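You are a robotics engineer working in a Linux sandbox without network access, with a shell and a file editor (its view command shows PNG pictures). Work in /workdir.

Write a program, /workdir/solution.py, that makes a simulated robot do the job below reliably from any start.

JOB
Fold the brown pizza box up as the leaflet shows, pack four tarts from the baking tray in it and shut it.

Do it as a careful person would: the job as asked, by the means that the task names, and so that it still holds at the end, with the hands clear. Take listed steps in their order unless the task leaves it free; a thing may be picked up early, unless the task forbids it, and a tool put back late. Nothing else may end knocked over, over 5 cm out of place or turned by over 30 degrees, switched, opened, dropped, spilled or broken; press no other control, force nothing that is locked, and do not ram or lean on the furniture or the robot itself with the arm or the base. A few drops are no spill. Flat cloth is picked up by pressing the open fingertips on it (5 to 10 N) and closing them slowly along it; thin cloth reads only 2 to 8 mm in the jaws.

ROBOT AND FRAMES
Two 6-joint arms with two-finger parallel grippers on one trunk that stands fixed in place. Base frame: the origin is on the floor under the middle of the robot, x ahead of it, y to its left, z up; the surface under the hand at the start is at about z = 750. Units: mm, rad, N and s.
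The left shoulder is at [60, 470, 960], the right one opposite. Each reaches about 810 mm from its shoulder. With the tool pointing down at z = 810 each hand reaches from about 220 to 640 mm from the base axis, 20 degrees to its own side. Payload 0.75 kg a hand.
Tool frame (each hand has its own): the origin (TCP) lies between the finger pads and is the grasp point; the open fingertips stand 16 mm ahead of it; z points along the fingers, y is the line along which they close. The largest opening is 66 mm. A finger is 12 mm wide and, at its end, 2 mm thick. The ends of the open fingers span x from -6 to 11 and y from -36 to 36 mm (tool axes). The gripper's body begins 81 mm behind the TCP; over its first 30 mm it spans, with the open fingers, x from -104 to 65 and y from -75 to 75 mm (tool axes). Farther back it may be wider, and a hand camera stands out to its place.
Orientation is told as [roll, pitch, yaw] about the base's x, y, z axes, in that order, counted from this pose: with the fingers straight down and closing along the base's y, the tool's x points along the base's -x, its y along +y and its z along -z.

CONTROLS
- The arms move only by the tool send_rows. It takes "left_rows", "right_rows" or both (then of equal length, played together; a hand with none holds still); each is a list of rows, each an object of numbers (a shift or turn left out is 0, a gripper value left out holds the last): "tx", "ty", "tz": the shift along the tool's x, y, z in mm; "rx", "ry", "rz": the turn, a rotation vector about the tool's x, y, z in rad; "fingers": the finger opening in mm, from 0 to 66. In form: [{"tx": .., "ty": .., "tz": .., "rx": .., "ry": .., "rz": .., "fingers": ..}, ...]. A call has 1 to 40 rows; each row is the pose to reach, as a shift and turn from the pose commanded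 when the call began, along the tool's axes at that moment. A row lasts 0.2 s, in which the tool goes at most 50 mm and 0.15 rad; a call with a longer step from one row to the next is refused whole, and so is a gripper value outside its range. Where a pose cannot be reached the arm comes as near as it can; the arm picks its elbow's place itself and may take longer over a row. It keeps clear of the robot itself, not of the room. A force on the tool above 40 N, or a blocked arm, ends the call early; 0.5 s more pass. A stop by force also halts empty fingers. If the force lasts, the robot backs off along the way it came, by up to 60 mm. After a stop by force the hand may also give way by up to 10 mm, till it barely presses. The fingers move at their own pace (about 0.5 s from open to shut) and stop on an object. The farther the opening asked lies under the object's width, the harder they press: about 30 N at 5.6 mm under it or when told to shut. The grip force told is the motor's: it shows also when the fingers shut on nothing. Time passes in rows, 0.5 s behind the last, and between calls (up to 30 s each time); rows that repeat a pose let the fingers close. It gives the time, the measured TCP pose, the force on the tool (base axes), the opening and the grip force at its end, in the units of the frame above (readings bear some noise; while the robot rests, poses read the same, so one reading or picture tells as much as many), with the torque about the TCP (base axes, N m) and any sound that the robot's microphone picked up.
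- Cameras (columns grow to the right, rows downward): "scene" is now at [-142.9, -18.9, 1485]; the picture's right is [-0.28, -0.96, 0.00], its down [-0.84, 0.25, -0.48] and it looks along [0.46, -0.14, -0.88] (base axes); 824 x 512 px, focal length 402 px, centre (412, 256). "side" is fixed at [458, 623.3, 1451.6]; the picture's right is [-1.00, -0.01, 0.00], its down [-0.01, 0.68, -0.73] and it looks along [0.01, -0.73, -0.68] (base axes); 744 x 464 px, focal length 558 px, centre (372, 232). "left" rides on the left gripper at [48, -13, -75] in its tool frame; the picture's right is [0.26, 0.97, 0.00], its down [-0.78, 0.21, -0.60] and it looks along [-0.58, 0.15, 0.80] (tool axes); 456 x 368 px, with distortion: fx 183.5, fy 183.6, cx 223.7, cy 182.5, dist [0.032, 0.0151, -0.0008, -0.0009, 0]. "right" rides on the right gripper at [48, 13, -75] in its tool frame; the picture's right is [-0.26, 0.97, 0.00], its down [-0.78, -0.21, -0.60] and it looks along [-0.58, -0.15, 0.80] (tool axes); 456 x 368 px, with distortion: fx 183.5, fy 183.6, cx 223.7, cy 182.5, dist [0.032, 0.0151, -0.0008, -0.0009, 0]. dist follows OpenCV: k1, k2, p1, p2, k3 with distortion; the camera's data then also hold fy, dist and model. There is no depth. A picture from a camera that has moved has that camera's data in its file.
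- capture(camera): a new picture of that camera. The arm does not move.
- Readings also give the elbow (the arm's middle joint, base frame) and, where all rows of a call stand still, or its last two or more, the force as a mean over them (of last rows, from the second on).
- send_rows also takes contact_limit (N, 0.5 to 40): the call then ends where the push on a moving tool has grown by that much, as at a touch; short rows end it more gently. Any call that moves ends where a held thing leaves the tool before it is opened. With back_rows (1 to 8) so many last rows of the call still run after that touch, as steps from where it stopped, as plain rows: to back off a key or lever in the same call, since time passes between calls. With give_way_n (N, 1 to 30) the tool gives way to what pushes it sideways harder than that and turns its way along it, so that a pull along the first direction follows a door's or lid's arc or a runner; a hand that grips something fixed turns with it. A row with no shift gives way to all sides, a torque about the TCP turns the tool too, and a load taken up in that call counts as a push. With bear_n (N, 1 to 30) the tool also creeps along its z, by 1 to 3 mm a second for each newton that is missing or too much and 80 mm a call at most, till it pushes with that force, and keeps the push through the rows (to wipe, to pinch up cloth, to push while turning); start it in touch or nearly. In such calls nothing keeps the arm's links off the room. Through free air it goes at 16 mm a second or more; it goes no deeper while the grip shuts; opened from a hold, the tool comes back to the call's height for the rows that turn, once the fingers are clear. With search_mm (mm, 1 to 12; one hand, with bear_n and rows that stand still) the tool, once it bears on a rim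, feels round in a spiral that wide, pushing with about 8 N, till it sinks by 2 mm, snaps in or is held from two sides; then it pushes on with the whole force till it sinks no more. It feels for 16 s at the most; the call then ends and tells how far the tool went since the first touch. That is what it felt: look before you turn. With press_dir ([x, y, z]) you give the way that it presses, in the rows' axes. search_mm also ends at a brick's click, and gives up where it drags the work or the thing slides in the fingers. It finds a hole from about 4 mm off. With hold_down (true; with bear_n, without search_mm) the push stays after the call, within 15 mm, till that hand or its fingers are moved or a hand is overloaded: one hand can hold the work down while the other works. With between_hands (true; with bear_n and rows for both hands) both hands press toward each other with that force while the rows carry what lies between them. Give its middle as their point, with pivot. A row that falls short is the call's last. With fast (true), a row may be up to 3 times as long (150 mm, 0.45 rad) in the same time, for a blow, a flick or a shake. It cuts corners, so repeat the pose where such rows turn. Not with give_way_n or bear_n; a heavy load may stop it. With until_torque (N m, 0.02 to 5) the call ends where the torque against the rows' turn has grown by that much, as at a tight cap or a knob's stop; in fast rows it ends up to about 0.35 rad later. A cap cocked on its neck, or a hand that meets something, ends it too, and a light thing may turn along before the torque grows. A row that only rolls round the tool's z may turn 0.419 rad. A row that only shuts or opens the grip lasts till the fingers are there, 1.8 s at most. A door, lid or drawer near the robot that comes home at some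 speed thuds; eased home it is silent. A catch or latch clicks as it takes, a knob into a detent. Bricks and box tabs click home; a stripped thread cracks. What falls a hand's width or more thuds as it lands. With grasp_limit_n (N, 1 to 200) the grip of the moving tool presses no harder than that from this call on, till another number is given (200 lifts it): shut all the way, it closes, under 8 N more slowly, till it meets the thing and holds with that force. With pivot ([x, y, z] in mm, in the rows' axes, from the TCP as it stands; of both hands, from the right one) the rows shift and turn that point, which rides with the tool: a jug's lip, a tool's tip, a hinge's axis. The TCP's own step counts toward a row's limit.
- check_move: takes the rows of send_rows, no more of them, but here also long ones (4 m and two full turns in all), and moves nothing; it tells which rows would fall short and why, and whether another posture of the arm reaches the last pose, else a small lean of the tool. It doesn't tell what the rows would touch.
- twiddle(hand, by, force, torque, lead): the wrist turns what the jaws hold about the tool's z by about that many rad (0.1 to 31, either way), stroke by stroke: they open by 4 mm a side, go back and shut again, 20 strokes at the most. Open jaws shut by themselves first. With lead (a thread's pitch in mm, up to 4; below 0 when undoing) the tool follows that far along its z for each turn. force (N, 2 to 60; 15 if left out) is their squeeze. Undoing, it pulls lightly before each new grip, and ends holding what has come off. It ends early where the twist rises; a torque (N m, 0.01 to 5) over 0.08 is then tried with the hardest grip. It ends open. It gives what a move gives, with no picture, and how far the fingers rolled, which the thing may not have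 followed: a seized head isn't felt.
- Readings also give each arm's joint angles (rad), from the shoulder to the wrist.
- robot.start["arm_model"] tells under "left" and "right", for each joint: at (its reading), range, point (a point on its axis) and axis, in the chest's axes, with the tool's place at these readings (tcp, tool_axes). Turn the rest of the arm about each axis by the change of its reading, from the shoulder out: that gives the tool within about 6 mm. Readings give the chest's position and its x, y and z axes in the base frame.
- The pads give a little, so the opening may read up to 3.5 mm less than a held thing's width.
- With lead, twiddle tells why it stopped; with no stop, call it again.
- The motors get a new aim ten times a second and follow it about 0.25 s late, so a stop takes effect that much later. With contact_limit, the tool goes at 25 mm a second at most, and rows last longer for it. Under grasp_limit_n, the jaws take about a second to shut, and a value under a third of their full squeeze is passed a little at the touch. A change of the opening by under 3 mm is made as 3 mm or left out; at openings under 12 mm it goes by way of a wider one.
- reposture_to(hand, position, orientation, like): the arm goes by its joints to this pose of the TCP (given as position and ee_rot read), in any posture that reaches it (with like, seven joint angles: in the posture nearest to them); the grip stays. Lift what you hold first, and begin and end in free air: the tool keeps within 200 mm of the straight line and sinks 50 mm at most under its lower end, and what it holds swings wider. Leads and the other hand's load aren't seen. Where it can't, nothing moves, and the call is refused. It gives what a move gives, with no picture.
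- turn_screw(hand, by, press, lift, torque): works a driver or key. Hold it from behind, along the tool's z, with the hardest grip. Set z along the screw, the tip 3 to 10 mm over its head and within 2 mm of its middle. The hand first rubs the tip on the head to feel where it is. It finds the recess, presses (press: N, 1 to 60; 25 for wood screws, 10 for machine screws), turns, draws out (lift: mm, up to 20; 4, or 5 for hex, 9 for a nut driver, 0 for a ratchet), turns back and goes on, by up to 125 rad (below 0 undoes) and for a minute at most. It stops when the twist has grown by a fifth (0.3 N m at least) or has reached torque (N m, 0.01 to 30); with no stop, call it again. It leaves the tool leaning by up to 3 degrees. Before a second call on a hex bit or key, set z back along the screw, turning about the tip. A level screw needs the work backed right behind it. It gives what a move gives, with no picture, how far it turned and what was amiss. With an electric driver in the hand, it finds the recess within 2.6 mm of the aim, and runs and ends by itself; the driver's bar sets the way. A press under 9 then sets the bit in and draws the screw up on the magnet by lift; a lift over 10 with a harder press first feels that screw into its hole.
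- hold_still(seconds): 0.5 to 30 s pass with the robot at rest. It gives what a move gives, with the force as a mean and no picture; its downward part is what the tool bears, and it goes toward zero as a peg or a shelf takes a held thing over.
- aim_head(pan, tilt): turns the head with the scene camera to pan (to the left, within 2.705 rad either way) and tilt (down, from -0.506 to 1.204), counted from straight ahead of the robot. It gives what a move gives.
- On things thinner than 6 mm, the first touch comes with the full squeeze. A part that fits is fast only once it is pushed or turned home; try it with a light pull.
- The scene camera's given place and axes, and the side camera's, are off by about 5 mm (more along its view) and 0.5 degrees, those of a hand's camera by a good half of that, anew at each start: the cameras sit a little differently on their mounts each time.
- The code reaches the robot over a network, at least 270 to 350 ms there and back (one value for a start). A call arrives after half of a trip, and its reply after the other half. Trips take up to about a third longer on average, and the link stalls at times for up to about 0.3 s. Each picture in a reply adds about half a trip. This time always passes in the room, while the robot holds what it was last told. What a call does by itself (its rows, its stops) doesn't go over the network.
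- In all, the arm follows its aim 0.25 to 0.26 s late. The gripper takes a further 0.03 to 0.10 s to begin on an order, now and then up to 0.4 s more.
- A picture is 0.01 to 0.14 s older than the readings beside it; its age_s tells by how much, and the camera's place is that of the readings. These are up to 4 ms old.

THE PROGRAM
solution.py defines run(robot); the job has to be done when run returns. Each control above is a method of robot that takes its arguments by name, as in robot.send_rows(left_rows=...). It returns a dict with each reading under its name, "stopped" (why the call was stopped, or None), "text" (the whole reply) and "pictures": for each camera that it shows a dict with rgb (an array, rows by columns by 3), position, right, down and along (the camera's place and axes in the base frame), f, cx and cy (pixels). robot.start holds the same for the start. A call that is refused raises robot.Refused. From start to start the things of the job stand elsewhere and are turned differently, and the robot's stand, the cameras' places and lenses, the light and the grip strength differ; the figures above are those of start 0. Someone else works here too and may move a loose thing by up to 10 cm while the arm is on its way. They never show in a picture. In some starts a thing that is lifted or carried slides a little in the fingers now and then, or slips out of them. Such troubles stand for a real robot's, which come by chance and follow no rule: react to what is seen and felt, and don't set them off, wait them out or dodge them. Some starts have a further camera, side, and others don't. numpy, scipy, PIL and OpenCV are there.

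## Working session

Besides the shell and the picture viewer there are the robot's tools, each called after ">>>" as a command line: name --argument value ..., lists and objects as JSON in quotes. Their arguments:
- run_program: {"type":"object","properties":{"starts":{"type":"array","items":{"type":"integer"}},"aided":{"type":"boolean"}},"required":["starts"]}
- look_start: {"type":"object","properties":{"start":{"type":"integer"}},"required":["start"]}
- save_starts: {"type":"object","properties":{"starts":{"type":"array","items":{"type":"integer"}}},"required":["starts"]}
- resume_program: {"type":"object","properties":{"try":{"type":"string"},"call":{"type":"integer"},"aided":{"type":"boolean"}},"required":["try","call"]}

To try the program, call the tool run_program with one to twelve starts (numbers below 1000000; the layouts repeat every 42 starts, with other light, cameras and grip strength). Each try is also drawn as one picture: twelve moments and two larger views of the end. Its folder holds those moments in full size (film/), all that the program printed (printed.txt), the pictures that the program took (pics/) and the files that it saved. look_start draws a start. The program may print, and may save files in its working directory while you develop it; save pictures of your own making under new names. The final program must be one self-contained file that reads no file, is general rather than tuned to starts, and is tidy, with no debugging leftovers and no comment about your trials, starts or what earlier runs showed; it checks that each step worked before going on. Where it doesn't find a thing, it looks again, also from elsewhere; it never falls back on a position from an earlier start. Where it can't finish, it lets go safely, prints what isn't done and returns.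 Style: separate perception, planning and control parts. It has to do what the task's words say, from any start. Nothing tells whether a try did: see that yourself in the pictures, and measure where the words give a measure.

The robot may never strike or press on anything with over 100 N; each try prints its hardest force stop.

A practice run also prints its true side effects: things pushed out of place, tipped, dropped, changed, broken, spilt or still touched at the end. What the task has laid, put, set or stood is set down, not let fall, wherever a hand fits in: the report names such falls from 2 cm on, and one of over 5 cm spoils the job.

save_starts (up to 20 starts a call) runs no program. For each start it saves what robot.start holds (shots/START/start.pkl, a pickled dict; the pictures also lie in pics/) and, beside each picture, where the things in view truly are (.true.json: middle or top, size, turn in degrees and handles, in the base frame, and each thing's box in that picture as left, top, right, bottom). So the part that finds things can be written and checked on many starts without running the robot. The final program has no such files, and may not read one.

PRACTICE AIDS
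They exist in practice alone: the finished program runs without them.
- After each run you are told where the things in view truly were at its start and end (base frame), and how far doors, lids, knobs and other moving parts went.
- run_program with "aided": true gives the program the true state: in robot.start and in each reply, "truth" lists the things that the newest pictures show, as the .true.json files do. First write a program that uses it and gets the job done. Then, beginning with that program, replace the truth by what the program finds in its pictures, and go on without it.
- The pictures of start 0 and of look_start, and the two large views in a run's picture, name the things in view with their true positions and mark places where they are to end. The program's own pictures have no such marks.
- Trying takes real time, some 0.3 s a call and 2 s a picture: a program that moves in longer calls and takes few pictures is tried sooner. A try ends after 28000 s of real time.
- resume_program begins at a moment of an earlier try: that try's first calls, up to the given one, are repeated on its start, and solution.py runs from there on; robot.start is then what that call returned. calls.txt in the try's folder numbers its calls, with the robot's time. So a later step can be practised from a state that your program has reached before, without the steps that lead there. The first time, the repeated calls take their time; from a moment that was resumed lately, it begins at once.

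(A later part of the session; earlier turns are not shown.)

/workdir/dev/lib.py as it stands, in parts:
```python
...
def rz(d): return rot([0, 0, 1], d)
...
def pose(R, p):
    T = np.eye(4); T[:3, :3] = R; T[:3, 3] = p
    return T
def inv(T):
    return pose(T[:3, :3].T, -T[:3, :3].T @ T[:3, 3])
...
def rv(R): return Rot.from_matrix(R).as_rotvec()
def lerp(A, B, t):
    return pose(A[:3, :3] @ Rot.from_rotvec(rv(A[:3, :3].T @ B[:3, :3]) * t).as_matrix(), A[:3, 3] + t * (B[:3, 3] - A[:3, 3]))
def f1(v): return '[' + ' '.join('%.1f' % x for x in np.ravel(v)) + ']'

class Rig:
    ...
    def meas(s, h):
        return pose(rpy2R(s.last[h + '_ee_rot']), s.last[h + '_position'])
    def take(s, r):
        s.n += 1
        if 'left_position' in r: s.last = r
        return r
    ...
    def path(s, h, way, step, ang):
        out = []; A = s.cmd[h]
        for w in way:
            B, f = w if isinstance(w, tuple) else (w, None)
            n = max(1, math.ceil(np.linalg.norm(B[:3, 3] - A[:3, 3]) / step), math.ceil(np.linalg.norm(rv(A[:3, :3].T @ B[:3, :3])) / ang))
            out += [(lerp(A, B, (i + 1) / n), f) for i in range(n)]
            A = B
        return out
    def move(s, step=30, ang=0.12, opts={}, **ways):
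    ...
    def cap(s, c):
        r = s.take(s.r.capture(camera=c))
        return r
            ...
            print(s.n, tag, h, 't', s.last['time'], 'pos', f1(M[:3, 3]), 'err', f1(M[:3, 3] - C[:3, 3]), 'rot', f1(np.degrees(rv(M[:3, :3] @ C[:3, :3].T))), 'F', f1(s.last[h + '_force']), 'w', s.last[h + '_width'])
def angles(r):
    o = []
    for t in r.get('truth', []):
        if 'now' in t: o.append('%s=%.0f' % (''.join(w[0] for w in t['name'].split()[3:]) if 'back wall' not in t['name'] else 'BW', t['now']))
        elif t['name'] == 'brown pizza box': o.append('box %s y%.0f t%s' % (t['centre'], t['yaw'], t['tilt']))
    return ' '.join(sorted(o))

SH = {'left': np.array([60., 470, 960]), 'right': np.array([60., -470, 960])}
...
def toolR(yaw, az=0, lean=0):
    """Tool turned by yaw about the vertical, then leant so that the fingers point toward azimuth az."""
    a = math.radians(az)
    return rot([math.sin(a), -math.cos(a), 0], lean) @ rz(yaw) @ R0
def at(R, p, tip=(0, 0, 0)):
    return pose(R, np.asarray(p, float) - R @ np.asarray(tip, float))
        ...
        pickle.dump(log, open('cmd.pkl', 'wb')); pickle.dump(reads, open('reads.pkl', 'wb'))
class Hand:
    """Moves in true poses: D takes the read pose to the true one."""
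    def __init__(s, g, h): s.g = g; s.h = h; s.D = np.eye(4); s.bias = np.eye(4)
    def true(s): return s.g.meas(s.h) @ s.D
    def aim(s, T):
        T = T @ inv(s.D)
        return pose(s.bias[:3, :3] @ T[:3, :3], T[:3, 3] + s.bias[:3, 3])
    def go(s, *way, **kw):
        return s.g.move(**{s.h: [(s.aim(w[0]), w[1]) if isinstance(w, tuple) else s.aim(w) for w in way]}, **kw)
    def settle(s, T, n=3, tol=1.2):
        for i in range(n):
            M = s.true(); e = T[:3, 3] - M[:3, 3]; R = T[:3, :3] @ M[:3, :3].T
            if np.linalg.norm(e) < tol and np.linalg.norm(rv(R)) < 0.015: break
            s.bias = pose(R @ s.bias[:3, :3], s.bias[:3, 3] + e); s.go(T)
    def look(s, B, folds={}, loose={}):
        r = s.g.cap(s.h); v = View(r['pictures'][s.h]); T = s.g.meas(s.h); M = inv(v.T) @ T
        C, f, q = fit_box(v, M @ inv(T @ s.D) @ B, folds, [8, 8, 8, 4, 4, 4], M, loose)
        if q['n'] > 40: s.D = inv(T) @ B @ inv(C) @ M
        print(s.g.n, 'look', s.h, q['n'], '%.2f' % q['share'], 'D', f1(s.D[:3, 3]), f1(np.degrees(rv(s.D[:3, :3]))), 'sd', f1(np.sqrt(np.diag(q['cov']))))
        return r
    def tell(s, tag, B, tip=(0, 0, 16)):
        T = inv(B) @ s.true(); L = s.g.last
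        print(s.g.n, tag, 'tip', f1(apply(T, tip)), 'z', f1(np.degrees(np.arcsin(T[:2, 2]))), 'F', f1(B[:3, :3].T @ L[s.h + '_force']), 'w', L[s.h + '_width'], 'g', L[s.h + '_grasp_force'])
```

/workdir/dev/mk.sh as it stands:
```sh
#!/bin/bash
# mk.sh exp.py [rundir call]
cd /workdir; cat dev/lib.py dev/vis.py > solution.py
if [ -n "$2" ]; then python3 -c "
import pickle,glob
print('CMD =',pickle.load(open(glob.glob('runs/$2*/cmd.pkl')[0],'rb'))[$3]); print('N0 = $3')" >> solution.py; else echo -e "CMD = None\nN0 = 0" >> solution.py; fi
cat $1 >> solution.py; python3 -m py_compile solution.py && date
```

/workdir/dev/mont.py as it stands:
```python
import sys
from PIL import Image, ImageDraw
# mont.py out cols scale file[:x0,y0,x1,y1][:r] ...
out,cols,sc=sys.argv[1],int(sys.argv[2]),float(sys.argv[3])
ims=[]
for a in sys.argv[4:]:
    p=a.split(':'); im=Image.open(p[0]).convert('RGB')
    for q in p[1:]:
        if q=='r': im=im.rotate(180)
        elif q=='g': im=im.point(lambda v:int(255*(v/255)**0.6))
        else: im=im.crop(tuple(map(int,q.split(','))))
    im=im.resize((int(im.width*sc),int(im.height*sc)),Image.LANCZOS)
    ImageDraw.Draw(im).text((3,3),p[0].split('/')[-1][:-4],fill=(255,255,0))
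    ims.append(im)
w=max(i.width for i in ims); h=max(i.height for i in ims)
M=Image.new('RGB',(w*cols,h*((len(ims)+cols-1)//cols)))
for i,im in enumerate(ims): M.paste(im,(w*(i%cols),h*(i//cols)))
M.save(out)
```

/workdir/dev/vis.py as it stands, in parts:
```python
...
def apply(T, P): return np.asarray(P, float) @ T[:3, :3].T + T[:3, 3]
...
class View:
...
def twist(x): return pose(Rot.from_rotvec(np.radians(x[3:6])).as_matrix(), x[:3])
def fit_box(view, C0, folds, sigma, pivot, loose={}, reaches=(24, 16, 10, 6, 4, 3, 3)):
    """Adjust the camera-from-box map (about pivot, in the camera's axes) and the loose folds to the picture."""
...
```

View /workdir/v/m.png

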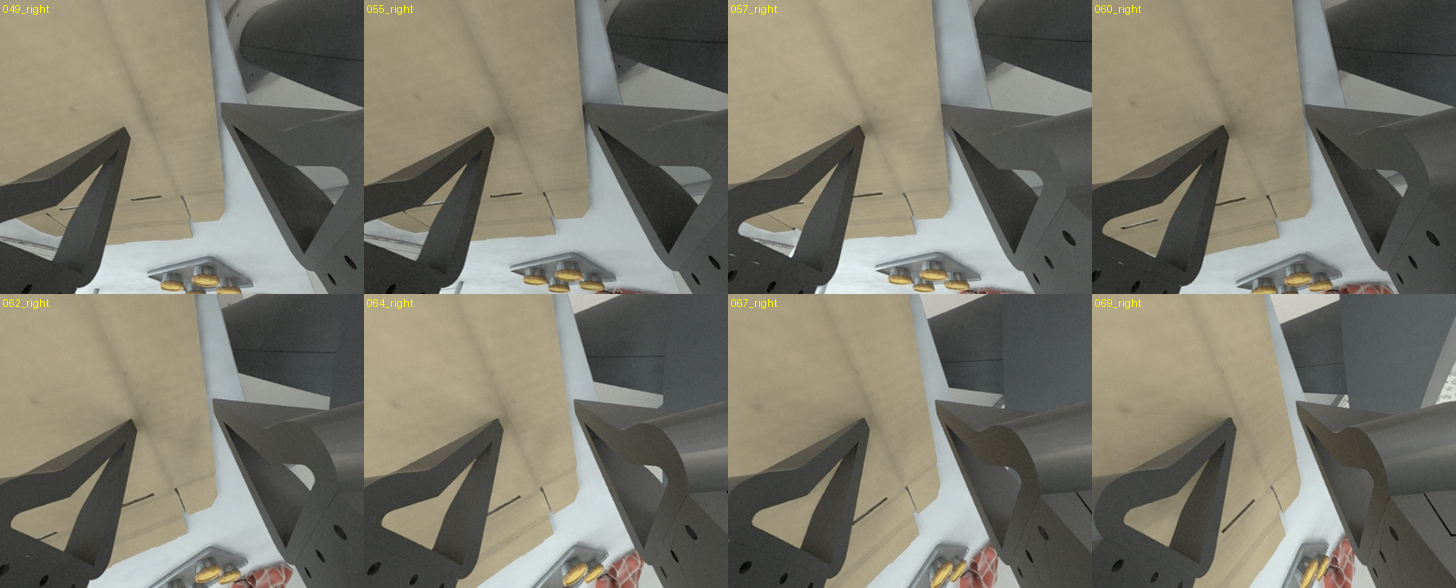

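```bash
cd /workdir; cat > dev/kin.py <<'E'
class Chain:
    """One arm's six joints, from the robot's own arm model."""
    USED = [0, 1, 3, 4, 5, 6]
    def __init__(s, model, chest):
        s.q0 = np.array(model['at'])[s.USED]; s.range = np.array(model['range'])[s.USED]
        s.point = np.array(model['point'])[s.USED] + chest
        s.axis = np.array(model['axis'])[s.USED]; s.axis /= np.linalg.norm(s.axis, axis=1)[:, None]
        U, _, V = np.linalg.svd(np.array(model['tool_axes']).T)
        s.tool = pose(U @ V, np.array(model['tcp']) + chest)
    def fk(s, q, jac=False):
        T = np.eye(4); ax = []; pt = []
        for a, p, R in zip(s.axis, s.point, Rot.from_rotvec(s.axis * (q - s.q0)[:, None]).as_matrix()):
            ax.append(T[:3, :3] @ a); pt.append(T[:3, :3] @ p + T[:3, 3])
            T = T @ pose(R, p - R @ p)
        T = T @ s.tool
        if not jac: return T
        ax = np.array(ax)
        return T, np.vstack([np.cross(ax, T[:3, 3] - np.array(pt)).T, ax.T])
    def ik(s, T, q):
        q = np.array(q, float)
        for _ in range(40):
            A, J = s.fk(q, True); e = np.r_[T[:3, 3] - A[:3, 3], 200 * rv(T[:3, :3] @ A[:3, :3].T)]
            if np.abs(e).max() < 0.02: break
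            J[3:] *= 200
            d = np.linalg.solve(J.T @ J + 4 * np.eye(6), J.T @ e)
            q += d / max(1, np.abs(d).max() / 0.4)
        return q
E
echo "exec(open('/workdir/dev/kin.py').read())" >> dev/util.py
cat > dev/t2.py <<'E'
import sys; sys.path.insert(0,'dev')
from util import *
np.set_printoptions(suppress=True,linewidth=200)
d=pickle.load(open('shots/2/start.pkl','rb'))
r=pickle.load(open('runs/005_start2/reads.pkl','rb')); c=pickle.load(open('runs/005_start2/cmd.pkl','rb'))
h='right'; K=Chain(d['arm_model'][h],np.array(d['chest position'])); qp=None
for n in sorted(r):
    if h+'_position' not in r[n] or n<2: continue
    q=np.array(r[n][h+'_joint angles'])[K.USED]; qc=K.ik(np.array(c[n][h]),q)
    if qp is not None and np.abs(qc-qcp).max()<1e-3: continue
    T,J=K.fk(q,True); W=np.r_[r[n][h+'_force'],np.array(r[n][h+'_ft_torque'])*1000]
    if qp is not None: print(n,'fk',f1(T[:3,3]-r[n][h+'_position']),'move',np.round((qc-qcp)*1000).astype(int),'lag',np.round((qc-q)*1000).astype(int),'tau',np.round(J.T@W/1000,2))
    qp=q; qcp=qc
E
python3 dev/t2.py
```

```text
3 fk [-0.2 -0.2 0.2] move [-125   33  159  213  -17 -213] lag [-6  0 -3  6  2 -6] tau [ 0.16 -0.49 -0.62  0.11 -0.12 -0.02]
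5 fk [-0.5 -0.3 -0.2] move [-207 -263  443 -174 -337 -600] lag [  0 -23   5  -7  -9  -1] tau [-0.01 -0.21 -1.16  0.09 -0.57  0.04]
7 fk [-0.5 0.2 -0.4] move [ 225  206 -278  -17   74 -797] lag [  3  -2 -15  -5   3  -4] tau [-0.12  0.16  1.1  -0.02  0.61  0.02]
9 fk [-0.1 -0.3 -0.1] move [ 325   17  215 -934 -276 1035] lag [  4  -2   2 -14   4  10] tau [-0.08 -0.76 -0.64 -0.14  0.01  0.05]
11 fk [-0.1 0.6 0.2] move [ -502   343  -559  1305   761 -1353] lag [ -3   0 -17   8  10  -7] tau [ 0.62  0.25  0.83  0.07  0.45 -0.01]
13 fk [-0.3 -0.3 -0.1] move [ 322 -124  -30 -569  -14  509] lag [  3 -30 -13 -10   3   5] tau [ 0.08  0.64  0.55  0.11 -0.03 -0.  ]
15 fk [-0.4 0.5 0.1] move [ -233  -125   183   172  -356 -1517] lag [ -5 -26  -3   1   2  -7] tau [ 0.13 -0.32 -1.37  0.03 -0.74  0.  ]
17 fk [-0.2 0.3 0.5] move [   4 -194  384  455 -499  906] lag [  3 -23   2   6  -3   5] tau [-0.1   0.63 -0.63 -0.   -0.49 -0.02]
19 fk [0.3 -0.4 0.1] move [ 218   51 -143   43  -80 1765] lag [  4  -4 -11   4  -9   4] tau [ 0.04 -0.14  0.73 -0.04  0.46  0.02]
21 fk [-0.5 0.1 0.1] move [  26  248 -390 -339  340 1542] lag [ -6  -2 -19   4   6  -2] tau [ 0.06 -0.15  0.73 -0.    0.48  0.01]
23 fk [0.0 0.4 -0.0] move [ -182  -155   170    60   412 -1415] lag [ -1 -28   3  -6   3  -5] tau [-0.14  0.18 -0.93  0.08 -0.8   0.02]
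25 fk [-0.1 0.4 0.1] move [ -460  -550   428  -209   -43 -1431] lag [ -4 -14   0   1   0  -7] tau [-0.1   0.   -0.91 -0.04 -0.56  0.02]
33 fk [-1.0 -0.1 -0.2] move [ 904  783 -451  -38 -348  404] lag [ -1  -3 -17  -4   4   0] tau [-0.19  0.85  1.47  0.    0.61  0.02]
35 fk [-0.1 0.3 0.6] move [-12  52  16  16 -98 -16] lag [ -6  -6   5  10 -10  -9] tau [-0.33  0.13 -0.19 -0.13 -0.09 -0.01]
36 fk [-0.2 -0.8 0.0] move [ -6  -8   6  13 -11 -11] lag [ -1 -15   5   1  -8  -2] tau [ 0.29 -0.39 -0.62  0.11 -0.21  0.02]
37 fk [0.1 -0.4 0.1] move [  5  -9   1 -13   3   9] lag [  3 -24   5  -4  -5   2] tau [ 0.3  -0.34 -1.    0.09 -0.54 -0.01]
38 fk [-0.2 0.2 0.6] move [ 4 -9 -1 -4  2  3] lag [  2 -31   2  -1  -3   3] tau [-0.26  0.29 -0.69 -0.07 -0.49  0.02]
40 fk [-0.2 0.7 0.3] move [  7   6 -17 -16   0  34] lag [  4 -24 -13  -6   0   6] tau [0.06 0.79 0.82 0.04 0.28 0.01]
41 fk [-0.5 0.6 0.1] move [ -2   1 -10   6   6 -14] lag [  2 -23  -9   0  -1  -6] tau [-0.14  0.44  0.66  0.    0.22  0.02]
42 fk [-0.4 0.6 0.5] move [ -2   1   5   7  -2 -13] lag [  0 -21  -4   2  -1   0] tau [ 0.42  0.19 -0.06  0.16 -0.04  0.03]
43 fk [-0.5 0.5 0.7] move [  0  44   4  -1 -48   2] lag [ 0 -4  0  1 -4  1] tau [ 0.05 -0.53  0.06 -0.01  0.27 -0.02]
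45 fk [-0.2 0.4 0.1] move [-12   2  -6   1   3 -12] lag [-6 -3 -6  2  4 -4] tau [ 0.42 -0.25 -0.19  0.17 -0.05  0.02]
47 fk [-0.8 0.2 -0.0] move [ -72   18  -45  199   85 -213] lag [ -9   1 -13   9   7  -7] tau [ 0.54 -1.05  0.28  0.08  0.48 -0.04]
49 fk [-0.4 0.3 0.3] move [ -73   37  -60  163  119 -171] lag [ -8   3 -10   8   7  -8] tau [ 0.37 -2.37 -0.43  0.08  0.56 -0.06]
51 fk [-0.6 0.1 0.5] move [ -76   63  -83  133  154 -134] lag [-3  4 -5 -2  0  0] tau [ 0.29 -2.99 -0.63  0.22  0.78 -0.  ]
53 fk [-0.1 0.4 0.5] move [-65  82 -95 101 164 -89] lag [-5  9 -7 -1  6 -4] tau [ 0.26 -2.7  -0.62  0.3   0.79 -0.06]
55 fk [0.0 -0.1 0.2] move [ -55   99 -108   84  168  -55] lag [-2  7 -4 -4 -1 -5] tau [-0.09 -4.11 -1.17  0.66  1.2   0.01]
```

```bash
cd /workdir; cat > dev/t3.py <<'E'
import sys; sys.path.insert(0,'dev')
from util import *
from scipy.optimize import least_squares
np.set_printoptions(suppress=True,linewidth=200,precision=1)
d=pickle.load(open('shots/2/start.pkl','rb'))
r=pickle.load(open('runs/005_start2/reads.pkl','rb'))
B=pose(rz(-16.3),[374.7,-146.3,750])
h='right'; K=Chain(d['arm_model'][h],np.array(d['chest position'])); obs=[]; last=d
for n in sorted(r):
    if h+'_position' in r[n]: last=r[n]
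    if h in r[n].get('pictures',{}) and n<44:
        v=View(r[n]['pictures'][h]); q=np.array(last[h+'_joint angles'])[K.USED]; T=K.fk(q); M=inv(v.T)@T
        C,f,Q=fit_box(v,inv(v.T)@B,{},[8,8,8,4,4,4],M)
        cov=Q['cov']+np.diag([.3,.3,.3,.1,.1,.1])**2
        obs.append((n,q,M,C,np.linalg.cholesky(np.linalg.inv(cov)).T))
def grav(q):
    T,J=K.fk(q,True); com=T[:3,3]-120*T[:3,2]-10*T[:3,0]
    Jc=J[:3]+np.cross(J[3:].T,com-T[:3,3]).T
    return -Jc[2]/1000
def res(x,mode,raw=False):
    out=[]
    for n,q,M,C,L in obs:
        g=grav(q); dq=np.radians(x[:6])
        if mode>=1: dq=dq+np.radians(x[15:21])*g/np.array([1,.4,.3,.1,.1,.01])
        if mode>=2: dq=dq+np.radians(x[21:27])*np.tanh(g/np.array([1,.01,.01,.01,.01,.002]))
        T=K.fk(q+dq)@twist(x[6:12])
        Bx=B@twist([x[12],x[13],0,0,0,x[14]])
        E=inv(M)@C@inv(M@inv(T)@Bx)@M
        e=np.r_[E[:3,3],np.degrees(rv(E[:3,:3]))]
        out.append(e if raw else L@e)
    if raw: return np.array(out)
    return np.r_[np.ravel(out),x[:6]/3,x[6:9]/3,x[9:12]/3,x[12:14]/1,x[14]/.4,x[15:]/1]
for mode in (0,1,2):
    s=least_squares(res,np.zeros(27),args=(mode,))
    print(mode,'cost',2*s.cost,len(obs)*6,'dq',s.x[:6],'tool',s.x[6:12],'box',s.x[12:15],'flex',s.x[15:21],'lash',s.x[21:])
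    if mode!=1: print(res(s.x,mode,True))
E
python3 dev/t3.py
```

```text
0 cost 107.52294349983302 78 dq [ 0.7 -0.2  0.1 -2.2  0.2 -0.9] tool [-1.6  3.7  1.2  0.   0.3 -0.9] box [-0.5 -0.5 -0.2] flex [0. 0. 0. 0. 0. 0.] lash [0. 0. 0. 0. 0. 0.]
[[ 1.1 -0.7 -0.3  0.  -0.1 -0.3]
 [ 0.3  0.3 -1.5  0.1  0.  -0.1]
 [ 0.1 -1.  -0.2 -0.3 -0.  -0.2]
 [-3.8  0.4  0.5  0.   0.2  0.2]
 [-3.2  0.1 -0.2 -0.   0.2  0. ]
 [ 0.6 -2.1 -0.1 -0.5  0.1 -0.3]
 [-0.7  2.1  0.5  0.4  0.2  0.2]
 [ 2.3 -0.6  0.  -0.1 -0.4 -0. ]
 [ 0.5  2.4  1.   0.3 -0.   0.3]
 [ 0.2  0.3  0.3  0.1  0.1  0. ]
 [-1.3  1.9  0.1  0.3  0.2  0.3]
 [-2.  -0.3 -0.3 -0.1  0.2 -0.1]
 [-3.3 -0.1  0.9  0.   0.2  0.1]]
1 cost 97.18275046297529 78 dq [ 0.7  0.1  0.2 -2.1  0.3 -0.9] tool [-1.8  3.6  1.6  0.   0.3 -0.9] box [-0.4 -0.4 -0.2] flex [-0.  -0.3 -0.3  0.7  0.2 -0. ] lash [0. 0. 0. 0. 0. 0.]
2 cost 96.51900406063851 78 dq [ 0.7  0.1  0.1 -2.1  0.3 -1. ] tool [-1.8  3.6  1.6  0.   0.3 -0.9] box [-0.3 -0.3 -0.2] flex [-0.  -0.3 -0.2  0.8 -0.1  0.3] lash [-0.   0.   0.  -0.   0.  -0.2]
[[ 1.  -0.8 -0.3  0.  -0.2 -0.3]
 [ 0.3  0.2 -1.1  0.1  0.1 -0. ]
 [ 0.  -1.1 -0.1 -0.3 -0.  -0.2]
 [-3.7  0.4  0.9 -0.   0.3  0.4]
 [-2.8 -0.1 -0.1  0.1  0.3 -0. ]
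 [ 0.5 -2.  -0.2 -0.6  0.  -0.3]
 [-0.7  2.1  0.5  0.4  0.1  0.2]
 [ 2.2 -0.6  0.3 -0.2 -0.4 -0.1]
 [ 0.3  2.7  1.1  0.3 -0.   0.3]
 [ 0.2  0.3 -0.1  0.1  0.1  0. ]
 [-1.5  1.9  0.1  0.3  0.2  0.3]
 [-2.1 -0.3 -0.4 -0.1  0.2 -0.1]
 [-3.4 -0.2  0.9  0.   0.2  0.1]]
```

```bash
cd /workdir; python3 - <<'E'
s=open('/workdir/dev/lib.py').read()
i=s.index('class Hand:'); j=s.index('    def look(s, B')
s=s[:i]+'''KP = np.array([250., 400, 350, 40, 70, 20])
class Hand:
    """Moves in true poses: D takes the read pose to the true one."""
    def __init__(s, g, h, D=None):
        s.g = g; s.h = h; s.D = np.eye(4) if D is None else twist(np.array(D))
        s.K = Chain(MODEL[h], np.array([0, 0, 960.])); s.way = np.zeros(6); s.aim = None; s.push = np.zeros(3)
    def q(s): return np.array(s.g.last[s.h + '_joint angles'])[s.K.USED]
    def true(s): return s.g.meas(s.h) @ s.D
    def lag(s, q, way):
        T = s.K.fk(q); r = np.linalg.norm((T[:3, 3] - 150 * T[:3, 2] - SH[s.h])[:2])
        hi = np.array([4, -2, 3, 6, 5, 5]); lo = np.array([-4, -26 * r / 400, -15, -6, -6, -5])
        return ((hi + lo) / 2 + way * (hi - lo) / 2) / 1000
    def plan(s, way, step=30, ang=0.1, push=None, tip=(0, 0, 16), fresh=False):
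        A = s.true() if s.aim is None or fresh else s.aim
        q = s.K.ik(A @ inv(s.D), s.q()); out = []; P = []
        for w in way:
            B, f = w if isinstance(w, tuple) else (w, None)
            n = max(1, math.ceil(np.linalg.norm(B[:3, 3] - A[:3, 3]) / step), math.ceil(np.linalg.norm(rv(A[:3, :3].T @ B[:3, :3])) / ang))
            P += [(lerp(A, B, (i + 1) / n), f) for i in range(n)]; A = B
        push = np.zeros(3) if push is None else np.array(push, float)
        for T, f in P:
            qn = s.K.ik(T @ inv(s.D), q)
            s.way = np.clip(s.way + (qn - q) / 0.002, -1, 1); q = qn
            Tq, J = s.K.fk(q, True)
            tau = J.T @ np.r_[push, np.cross(Tq[:3, :3] @ tip, push)] / 1000
            out.append((s.K.fk(q + s.lag(q, s.way) + tau / KP), f))
        s.aim = A
        return out
    def go(s, *way, opts={}, **kw):
        r = s.g.move(**{s.h: s.plan(way, **kw)}, step=49, ang=0.149, opts=opts)
        if r['stopped']: s.aim = None
        return r
'''+s[j:]
s=s.replace("def tell(s, tag, B, tip=(0, 0, 16)):\n        T = inv(B) @ s.true(); L = s.g.last\n        print(s.g.n, tag, 'tip', f1(apply(T, tip)),","def tell(s, tag, B, tip=(0, 0, 16)):\n        T = inv(B) @ s.true(); L = s.g.last\n        print(s.g.n, tag, 'tip', f1(apply(T, tip)), 'err', f1(apply(T, tip) - apply(inv(B) @ s.aim, tip)) if s.aim is not None else '',")
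s=s.replace("s.D = inv(T) @ B @ inv(C) @ M","s.D = inv(T) @ B @ inv(C) @ M; s.aim = None")
open('/workdir/dev/lib.py','w').write(s)
import pickle
d=pickle.load(open('/workdir/shots/2/start.pkl','rb'))
open('/workdir/dev/armmodel.py','w').write('MODEL = %r\n'%d['arm_model'])
E
sed -i 's#cat dev/lib.py dev/vis.py#cat dev/lib.py dev/vis.py dev/kin.py dev/armmodel.py#' dev/mk.sh
cat > dev/e5.py <<'E'
def exp(g):
    B = pose(rz(-16), [375, -146, 750])
    R = Hand(g, 'right', [1, 2.8, 0, 1.6, 0.4, -4.6])
    pin = lambda z, roll, w, x=-74.5: B @ at(toolR(90, 180, roll), [x, 0, z], (0, -w / 2, 16))
    R.go(pin(15, -2.5, 66)); R.tell('hover', B, (0, -33, 16))
    R.go(pin(3, -2.5, 66), step=5); R.tell('touch', B, (0, -33, 16))
    R.go(pin(3, -2.5, 66), push=[0, 0, -14], tip=(0, -33, 16)); R.tell('down', B, (0, -33, 16))
    for roll, w in ((0, 55), (6, 55), (15, 55), (25, 52), (35, 49), (45, 45)):
        R.go((pin(3 + roll / 10, roll, w), w), ang=0.05, push=[0, 0, -14], tip=(0, -w / 2, 16)); R.tell('roll%d' % roll, B, (0, -w / 2, 16)); print(angles(g.cap('right')))
    R.go((pin(8, 45, 66), 66)); R.go(pin(40, 45, 66, -110), pin(90, 0, 66, -110)); print(angles(g.cap('right')))
    P = pose(rz(-16), [540, -330, 750])
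    tp = lambda z: P @ at(toolR(40), [0, 0, z], (0, 0, 16))
    R.go((tp(100), 0), tp(20)); R.go(tp(0), step=5); R.tell('touch', P)
    for F in ((0, 0, -15), (0, 0, -25), (12, 0, -25), (-12, 0, -25), (0, 12, -25), (0, -12, -25), (0, 0, -15), (0, 0, -5)):
        R.go(tp(0), tp(0), push=P[:3, :3] @ F); R.tell(str(F), P)
    R.go(tp(50))
E
dev/mk.sh dev/e5.py 005 34
```

```text
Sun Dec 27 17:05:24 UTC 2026
```

>>> resume_program --try "005_start2" --call 34 --aided true

```text
start 2: the program ran to its end; ended at 105 s after 29 calls; force stops 0; side effects: none; picture: runs/006_start2/film.png
truly, at the start (base frame, mm): brown pizza box middle [375.0, -146.0, 751.0], turned 164.0 degrees; tart middle [459.0, 284.0, 764.0], turned 160.0 degrees; brown pizza box inside top [374.0, -148.0, 753.0], turned 164.0 degrees; tart middle [390.0, 187.0, 764.0], turned 10.0 degrees; tart middle [376.0, 270.0, 764.0], turned 110.0 degrees; tart middle [473.0, 201.0, 764.0], turned 60.0 degrees; brown pizza box right side middle [268.0, -115.0, 751.0], turned to 0.0 degrees (shut 90.0, open 0.0); brown pizza box front wall middle [407.0, -35.0, 751.0], turned to -0.0 degrees (shut 90.0, open 0.0); brown pizza box right front ear middle [301.0, -2.0, 751.0], turned to -0.0 degrees (shut 90.0, open 0.0); brown pizza box wall top middle [415.0, -9.0, 751.0], turned to -0.0 degrees (shut 90.0, open 0.0); brown pizza box inner wall middle [422.0, 17.0, 751.0], turned to 0.0 degrees (shut 90.0, open 0.0); brown pizza box back wall middle [342.0, -257.0, 751.0], turned to -0.0 degrees (shut 90.0, open 0.0); brown pizza box left side middle [481.0, -177.0, 751.0], turned to 0.0 degrees (shut 90.0, open 0.0); brown pizza box right back ear middle [236.0, -226.0,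 751.0], turned to 0.0 degrees (shut 90.0, open 0.0); brown pizza box left front ear middle [514.0, -64.0, 751.0], turned to -0.0 degrees (shut 90.0, open 0.0); baking tray middle [424.0, 236.0, 754.0], turned 10.0 degrees
truly, at the end (base frame, mm): brown pizza box middle [545.0, -427.0, 752.0], turned 115.0 degrees; tart middle [459.0, 284.0, 764.0], turned 160.0 degrees; brown pizza box inside top [543.0, -427.0, 753.0], turned 115.0 degrees; tart middle [390.0, 187.0, 764.0], turned 10.0 degrees; tart middle [376.0, 270.0, 764.0], turned 110.0 degrees; tart middle [473.0, 201.0, 764.0], turned 60.0 degrees; brown pizza box right side middle [498.0, -326.0, 753.0], turned to 4.3 degrees (shut 90.0, open 0.0); brown pizza box right front ear middle [605.0, -277.0, 754.0], turned to 0.9 degrees (shut 90.0, open 0.0); brown pizza box front wall middle [650.0, -378.0, 752.0], turned to 1.0 degrees (shut 90.0, open 0.0); brown pizza box wall top middle [674.0, -366.0, 753.0], turned to 1.3 degrees (shut 90.0, open 0.0); brown pizza box right back ear middle [394.0, -375.0, 754.0], turned to 1.3 degrees (shut 90.0, open 0.0); brown pizza box inner wall middle [699.0, -355.0, 754.0], turned to 1.4 degrees (shut 90.0, open 0.0); brown pizza box back wall middle [440.0, -475.0, 752.0], turned to 0.0 degrees (shut 90.0, open 0.0); brown pizza box left side middle [591.0, -527.0, 752.0], turned to -0.2 degrees (shut 90.0, open 0.0); brown pizza box left front ear middle [698.0, -477.0, 752.0], turned to -0.0 degrees (shut 90.0, open 0.0); brown pizza box left back ear middle [487.0, -575.0, 752.0], turned to 1.3 degrees (shut 90.0, open 0.0)
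truly, parts that move: brown pizza box right side turns from 90 (shut) to 0 (open) degrees: 0 at the start, 0 to 22 on the way, 4.3 at the end; brown pizza box front wall turns from 90 (shut) to 0 (open) degrees: -0 at the start, -0 to 3.3 on the way, 1 at the end; brown pizza box right front ear turns from 90 (shut) to 0 (open) degrees: -0 at the start, -0 to 1 on the way, 0.9 at the end; brown pizza box wall top turns from 90 (shut) to 0 (open) degrees: -0 at the start, -0 to 2 on the way, 1.3 at the end; brown pizza box inner wall turns from 90 (shut) to 0 (open) degrees: 0 at the start, 0 to 1.9 on the way, 1.4 at the end; brown pizza box back wall turns from 90 (shut) to 0 (open) degrees: -0 at the start, -2.1 to 1.7 on the way, 0 at the end; brown pizza box left side turns from 90 (shut) to 0 (open) degrees: 0 at the start, -0.2 to 0 on the way, -0.2 at the end; brown pizza box right back ear turns from 90 (shut) to 0 (open) degrees: 0 at the start, 0 to 1.4 on the way, 1.3 at the end
35 hover tip [-74.4 0.1 12.9] err [0.1 0.1 -2.1] z [2.3 -0.1] F [0.6 -0.2 0.8] w 65.9 g 0.1
36 touch tip [-74.5 -0.6 3.0] err [-0.0 -0.6 0.0] z [2.2 -0.1] F [-0.9 -1.4 6.8] w 65.9 g 0.0
37 down tip [-74.4 -0.7 2.9] err [0.1 -0.7 -0.1] z [2.3 -0.0] F [-0.5 -0.0 21.2] w 65.9 g 0.1
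38 roll0 tip [-79.5 -0.0 3.7] err [-5.0 -0.0 0.7] z [-0.4 -0.1] F [-3.0 -5.4 17.6] w 59.7 g 15.7
BW=0 box [375.0, -146.0, 751.0] y164 t0 fw=0 iw=-0 lfe=-0 ls=0 rbe=0 rfe=-0 rlw=0 rs=4 wt=-0
40 roll6 tip [-79.6 1.0 4.6] err [-5.1 1.0 1.0] z [-6.1 -0.4] F [-3.2 -4.0 16.8] w 59.3 g 14.5
BW=0 box [375.0, -146.0, 751.0] y164 t0 fw=0 iw=-0 lfe=-0 ls=0 rbe=0 rfe=-0 rlw=0 rs=11 wt=-0
42 roll15 tip [-78.5 2.2 6.2] err [-4.0 2.2 1.7] z [-14.7 -0.1] F [-3.2 -3.7 17.9] w 58.1 g 11.5
BW=0 box [375.0, -146.0, 751.0] y164 t0 fw=0 iw=-0 lfe=-0 ls=0 rbe=0 rfe=-0 rlw=0 rs=22 wt=-0
44 roll25 tip [-78.5 3.5 7.0] err [-4.0 3.5 1.5] z [-24.6 0.2] F [-4.0 -1.3 16.6] w 50.3 g 0.1
BW=0 box [376.0, -147.0, 751.0] y164 t0 fw=0 iw=-0 lfe=0 ls=0 rbe=0 rfe=0 rlw=0 rs=6 wt=-0
46 roll35 tip [-78.3 4.5 8.7] err [-3.8 4.5 2.2] z [-34.5 -0.2] F [-3.9 -3.0 19.6] w 49.9 g 0.0
BW=0 box [376.0, -147.0, 751.0] y164 t0 fw=0 iw=-0 lfe=0 ls=0 rbe=0 rfe=0 rlw=0 rs=6 wt=-0
48 roll45 tip [-76.9 4.8 8.9] err [-2.4 4.8 1.4] z [-44.2 0.0] F [-5.0 -1.1 19.3] w 42.5 g 0.0
BW=0 box [375.0, -147.0, 751.0] y164 t0 fw=0 iw=-0 lbe=0 lfe=0 ls=0 rbe=0 rfe=0 rs=6 wt=-0
BW=-2 box [312.0, -130.0, 903.0] y161 t59 fw=1 iw=-0 lbe=0 lfe=0 ls=0 rbe=0 rfe=1 rs=6 wt=0
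54 touch tip [1.0 -1.5 3.3] err [1.0 -1.5 3.3] z [-0.1 0.3] F [-2.4 -2.5 13.1] w 0.0 g 24.2
55 (0, 0, -15) tip [1.2 -1.4 3.1] err [1.2 -1.4 3.1] z [-0.0 0.3] F [-0.6 -1.0 22.9] w 0.0 g 23.7
56 (0, 0, -25) tip [1.2 -1.5 2.9] err [1.2 -1.5 2.9] z [0.2 0.1] F [-1.5 -0.6 28.6] w 0.0 g 24.2
57 (12, 0, -25) tip [3.4 -0.7 2.7] err [3.4 -0.7 2.7] z [1.0 0.1] F [-11.2 -4.6 30.6] w 0.0 g 23.7
58 (-12, 0, -25) tip [-0.7 -1.3 3.2] err [-0.7 -1.3 3.2] z [-0.6 0.8] F [10.4 3.2 26.2] w 0.0 g 23.6
59 (0, 12, -25) tip [0.3 0.1 3.1] err [0.3 0.1 3.1] z [-0.5 1.5] F [-4.5 -8.6 30.7] w 0.0 g 23.3
60 (0, -12, -25) tip [-0.9 -2.1 2.7] err [-0.9 -2.1 2.7] z [0.5 -1.3] F [1.3 6.5 23.6] w 0.0 g 23.8
61 (0, 0, -15) tip [-0.7 -2.0 3.0] err [-0.7 -2.0 3.0] z [-0.1 -0.1] F [-4.6 -4.1 23.5] w 0.0 g 24.2
62 (0, 0, -5) tip [-0.6 -1.8 3.1] err [-0.6 -1.8 3.1] z [-0.1 0.0] F [-5.0 -3.0 19.9] w 0.0 g 24.0
```

```bash
cd /workdir; R=runs/006_start2; P=$R/pics; python3 dev/mont.py v/m.png 4 1.15 $(ls $P/*.png | tail -7 | sed 's/$/:g:80,40,400,260/')
```

```text
(no output)
```

View /workdir/v/m.png

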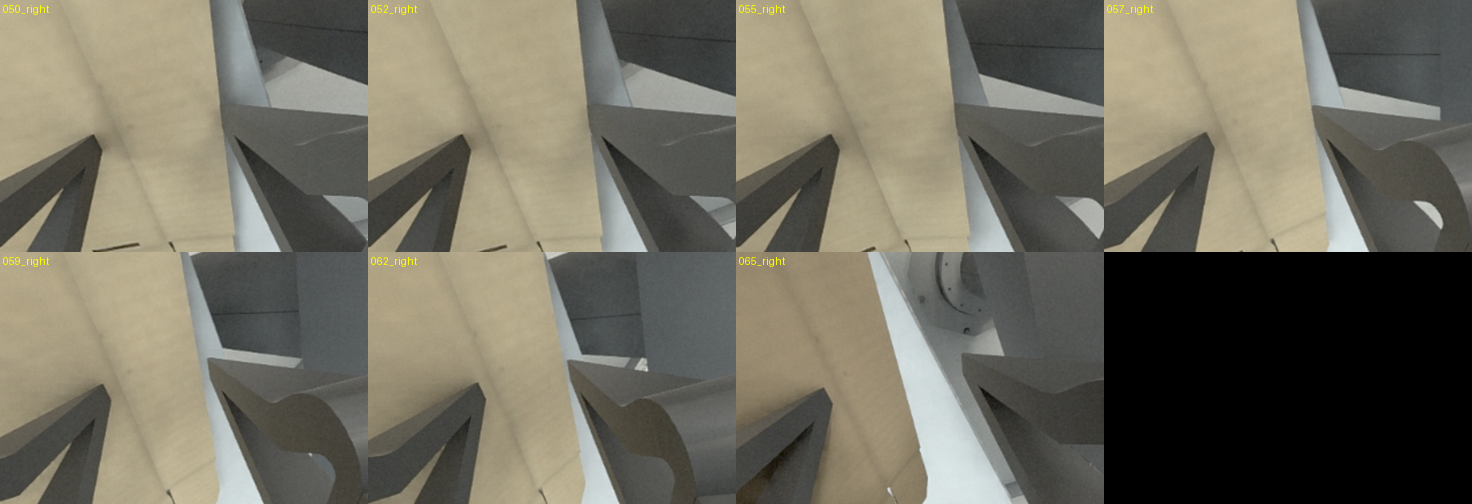

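```bash
cd /workdir; python3 - <<'E'
s=open('/workdir/dev/lib.py').read()
s=s.replace("""def angles(r):
    o = []""","""def angles(r, least=2):
    o = []""").replace("if 'now' in t: o.append","if 'now' in t and abs(t['now']) >= least: o.append")
open('/workdir/dev/lib.py','w').write(s)
E
cat > dev/e6.py <<'E'
def exp(g):
    B = pose(rz(-16), [375, -146, 750])
    R = Hand(g, 'right', [1, 2.8, 0, 1.6, 0.4, -4.6])
    pin = lambda roll, w, x=-74.5, z=3: B @ at(toolR(90, 180, roll), [x, 0, z + max(roll, 0) / 10], (0, -w / 2, 16))
    def W(th, roll): return (12 + 48 * math.cos(math.radians(th))) * math.cos(math.radians(roll)) + 48 * math.sin(math.radians(th)) * math.sin(math.radians(roll))
    o = dict(opts=dict(grasp_limit_n=9), push=[0, 0, -5], tip=(0, -30, 16), ang=0.06)
    def say(t): R.tell(t, B, (0, -g.last['right_width'] / 2, 16)); print('   ', angles(g.cap('right')))
    R.go(*[(pin(-2, 60), 52)] * 4, (pin(18, 59), 50), **o); say('lift1')
    R.go((pin(18, 66), 66), (pin(18, 66), 66), pin(-2, 66), **o); say('rel1')
    R.go(*[(pin(-2, 59), 50)] * 4, (pin(15, 58), 45), (pin(28, W(48, 28)), 40), **o); say('lift2')
    R.go((pin(28, 66), 66), (pin(28, 66), 66), pin(0, 66), **o); say('rel2')
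    R.go(*[(pin(0, 54), 40)] * 4, (pin(15, W(55, 15)), 30), (pin(25, W(75, 25)), 25), (pin(25, W(90, 25)), 28), **o); say('lift3')
    R.go((pin(25, 66), 66), (pin(25, 66), 66), **o); say('rel3')
    g.take(g.r.hold_still(seconds=10)); say('wait')
    R.go((pin(25, 35), 35), (pin(25, 25), 25), (pin(25, 15), 15), (pin(25, 15), 15), **o); say('lift4')
    g.take(g.r.hold_still(seconds=5)); say('wait')
    R.go((pin(25, 50), 50), (pin(25, 50), 50), **o); say('rel4')
    R.go(pin(10, 50, z=70)); say('up')
E
dev/mk.sh dev/e6.py 006 36
```

```text
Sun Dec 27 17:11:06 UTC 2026
```

>>> resume_program --try "006_start2" --call 36 --aided true

```text
start 2: the program ran to its end; ended at 113 s after 22 calls; force stops 0; side effects: none; picture: runs/007_start2/film.png
truly, at the start (base frame, mm): brown pizza box middle [375.0, -146.0, 751.0], turned 164.0 degrees; tart middle [459.0, 284.0, 764.0], turned 160.0 degrees; brown pizza box inside top [374.0, -148.0, 753.0], turned 164.0 degrees; tart middle [390.0, 187.0, 764.0], turned 10.0 degrees; tart middle [376.0, 270.0, 764.0], turned 110.0 degrees; tart middle [473.0, 201.0, 764.0], turned 60.0 degrees; brown pizza box right side middle [268.0, -115.0, 751.0], turned to 0.0 degrees (shut 90.0, open 0.0); brown pizza box front wall middle [407.0, -35.0, 751.0], turned to -0.0 degrees (shut 90.0, open 0.0); brown pizza box right front ear middle [301.0, -2.0, 751.0], turned to -0.0 degrees (shut 90.0, open 0.0); brown pizza box wall top middle [415.0, -9.0, 751.0], turned to -0.0 degrees (shut 90.0, open 0.0); brown pizza box inner wall middle [422.0, 17.0, 751.0], turned to 0.0 degrees (shut 90.0, open 0.0); brown pizza box back wall middle [342.0, -257.0, 751.0], turned to -0.0 degrees (shut 90.0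, open 0.0); brown pizza box left side middle [481.0, -177.0, 751.0], turned to 0.0 degrees (shut 90.0, open 0.0); brown pizza box right back ear middle [236.0, -226.0, 751.0], turned to 0.0 degrees (shut 90.0, open 0.0); brown pizza box left front ear middle [514.0, -64.0, 751.0], turned to -0.0 degrees (shut 90.0, open 0.0); baking tray middle [424.0, 236.0, 754.0], turned 10.0 degrees
truly, at the end (base frame, mm): brown pizza box middle [395.0, -150.0, 751.0], turned 165.0 degrees; tart middle [459.0, 284.0, 764.0], turned 160.0 degrees; brown pizza box inside top [395.0, -151.0, 753.0], turned 165.0 degrees; tart middle [390.0, 187.0, 764.0], turned 10.0 degrees; tart middle [376.0, 270.0, 764.0], turned 110.0 degrees; tart middle [473.0, 201.0, 764.0], turned 60.0 degrees; brown pizza box right side middle [288.0, -121.0, 753.0], turned to 4.5 degrees (shut 90.0, open 0.0); brown pizza box right back ear middle [258.0, -232.0, 753.0], turned to 0.0 degrees (shut 90.0, open 0.0); brown pizza box right front ear middle [319.0, -8.0, 753.0], turned to -0.0 degrees (shut 90.0, open 0.0); brown pizza box back wall middle [365.0, -262.0, 752.0], turned to 0.0 degrees (shut 90.0, open 0.0); brown pizza box front wall middle [425.0, -38.0, 752.0], turned to 0.3 degrees (shut 90.0, open 0.0); brown pizza box wall top middle [432.0, -12.0, 752.0], turned to -0.0 degrees (shut 90.0, open 0.0); brown pizza box inner wall middle [439.0, 14.0, 752.0], turned to -0.0 degrees (shut 90.0, open 0.0); brown pizza box left side middle [502.0, -179.0, 751.0], turned to -0.0 degrees (shut 90.0, open 0.0); brown pizza box right lid wing middle [238.0, -345.0, 752.0], turned to 0.0 degrees (shut 90.0, open 0.0); brown pizza box left back ear middle [472.0, -290.0, 752.0], turned to 0.0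 degrees (shut 90.0, open 0.0)
truly, parts that move: brown pizza box right side turns from 90 (shut) to 0 (open) degrees: 0 at the start, 0 to 5.7 on the way, 4.5 at the end; brown pizza box front wall turns from 90 (shut) to 0 (open) degrees: -0 at the start, -0 to 0.4 on the way, 0.3 at the end; brown pizza box right front ear turns from 90 (shut) to 0 (open) degrees: -0 at the start, -0 to -0 on the way, -0 at the end; brown pizza box wall top turns from 90 (shut) to 0 (open) degrees: -0 at the start, -0 to -0 on the way, -0 at the end; brown pizza box inner wall turns from 90 (shut) to 0 (open) degrees: 0 at the start, 0 to 0 on the way, -0 at the end; brown pizza box back wall turns from 90 (shut) to 0 (open) degrees: -0 at the start, -0 to 0.2 on the way, 0 at the end; brown pizza box left side turns from 90 (shut) to 0 (open) degrees: 0 at the start, 0 to 0 on the way, -0 at the end; brown pizza box right back ear turns from 90 (shut) to 0 (open) degrees: 0 at the start, 0 to 0 on the way, 0 at the end
37 lift1 tip [-77.6 2.4 6.5] err [1.1 2.4 0.4] z [-17.8 0.4] F [-1.6 -1.5 5.4] w 50.3 g 0.0
    box [373.0, -146.0, 751.0] y164 t0 rs=4
39 rel1 tip [-75.0 -0.5 3.2] err [-0.4 -0.5 0.2] z [2.0 0.1] F [0.6 1.5 2.8] w 65.9 g 0.0
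    box [376.0, -147.0, 751.0] y164 t0 rs=4
41 lift2 tip [-81.1 0.8 7.8] err [-0.2 0.8 -1.5] z [-27.9 -0.1] F [-1.9 -1.8 3.4] w 41.0 g 0.0
    box [382.0, -151.0, 751.0] y163 t0 rs=6
43 rel2 tip [-78.5 0.6 3.8] err [-3.8 0.6 0.8] z [-0.3 -0.1] F [-0.5 1.7 4.1] w 65.5 g 0.1
    box [387.0, -150.0, 751.0] y163 t0 rs=5
45 lift3 tip [-79.5 2.6 7.4] err [-4.1 2.6 1.5] z [-25.3 -0.2] F [-3.3 -1.2 9.4] w 29.2 g 0.1
    box [385.0, -149.0, 751.0] y164 t0 rs=5
47 rel3 tip [-71.4 3.1 7.2] err [3.2 3.1 1.7] z [-24.5 0.7] F [3.4 4.4 4.4] w 65.9 g 0.2
    box [393.0, -150.0, 751.0] y164 t0 rs=5
49 wait tip [-72.1 1.7 7.4] err [2.4 1.7 1.9] z [-24.5 0.7] F [1.4 1.7 1.8] w 65.9 g 0.0
    box [393.0, -151.0, 751.0] y164 t0 rs=5
51 lift4 tip [-72.1 3.6 6.8] err [-6.0 3.6 5.2] z [-25.2 -0.4] F [-4.0 -2.6 16.0] w 33.5 g 0.1
    box [392.0, -149.0, 751.0] y164 t0 rs=5
53 wait tip [-74.6 2.3 7.2] err [0.4 2.3 1.5] z [-24.6 -0.0] F [-2.4 -1.3 9.9] w 14.0 g 0.0
    box [390.0, -149.0, 751.0] y164 t0 rs=5
55 rel4 tip [-69.1 1.5 7.3] err [5.4 1.5 1.8] z [-24.2 0.6] F [4.0 3.8 3.9] w 49.9 g 0.1
    box [396.0, -150.0, 751.0] y165 t0 rs=4
57 up tip [-75.0 -0.4 70.1] err [-0.5 -0.4 -0.9] z [-9.8 -0.2] F [1.2 4.5 -1.2] w 49.9 g 0.0
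    box [395.0, -150.0, 751.0] y165 t0 rs=4
```

```bash
cd /workdir; cat > dev/e7.py <<'E'
def exp(g):
    B = pose(rz(-16), [375, -146, 750])
    R = Hand(g, 'right', [1, 2.8, 0, 1.6, 0.4, -4.6])
    pin = lambda roll, w, x=-74.5, z=3: B @ at(toolR(90, 180, roll), [x, 0, z + max(roll, 0) / 7], (0, -w / 2, 16))
    o = dict(push=[0, 0, -13], tip=(0, -30, 16), ang=0.08)
    def say(t): R.tell(t, B, (0, -g.last['right_width'] / 2, 16)); print('   ', angles(g.cap('right')))
    def W(th, roll): return (12 + 48 * math.cos(math.radians(th))) * math.cos(math.radians(roll)) + 48 * math.sin(math.radians(th)) * math.sin(math.radians(roll))
    R.go(pin(-2.5, 66), *[(pin(-2.5, 62), 55)] * 4, (pin(12, 60), 55), **o); say('lift1')
    R.go((pin(12, 63), 66), (pin(12, 66), 66), pin(0, 66), **o); say('rel1')
    R.go(*[(pin(0, 62), 55)] * 4, (pin(15, 58), 52), (pin(32, 55), 49), **o); say('lift2')
    R.go((pin(32, 60), 66), (pin(32, 66), 66), (pin(32, 66), 66), pin(0, 66), **o); say('rel2')
    R.go(*[(pin(0, 58), 50)] * 4, (pin(15, 54), 47), (pin(32, 49), 43), **o); say('lift3')
    R.go((pin(32, 57), 66), (pin(32, 66), 66), (pin(32, 66), 66), pin(0, 66), **o); say('rel3')
    R.go(pin(0, 66, z=60)); say('up')
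E
dev/mk.sh dev/e7.py 006 36
```

```text
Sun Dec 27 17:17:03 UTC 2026
```

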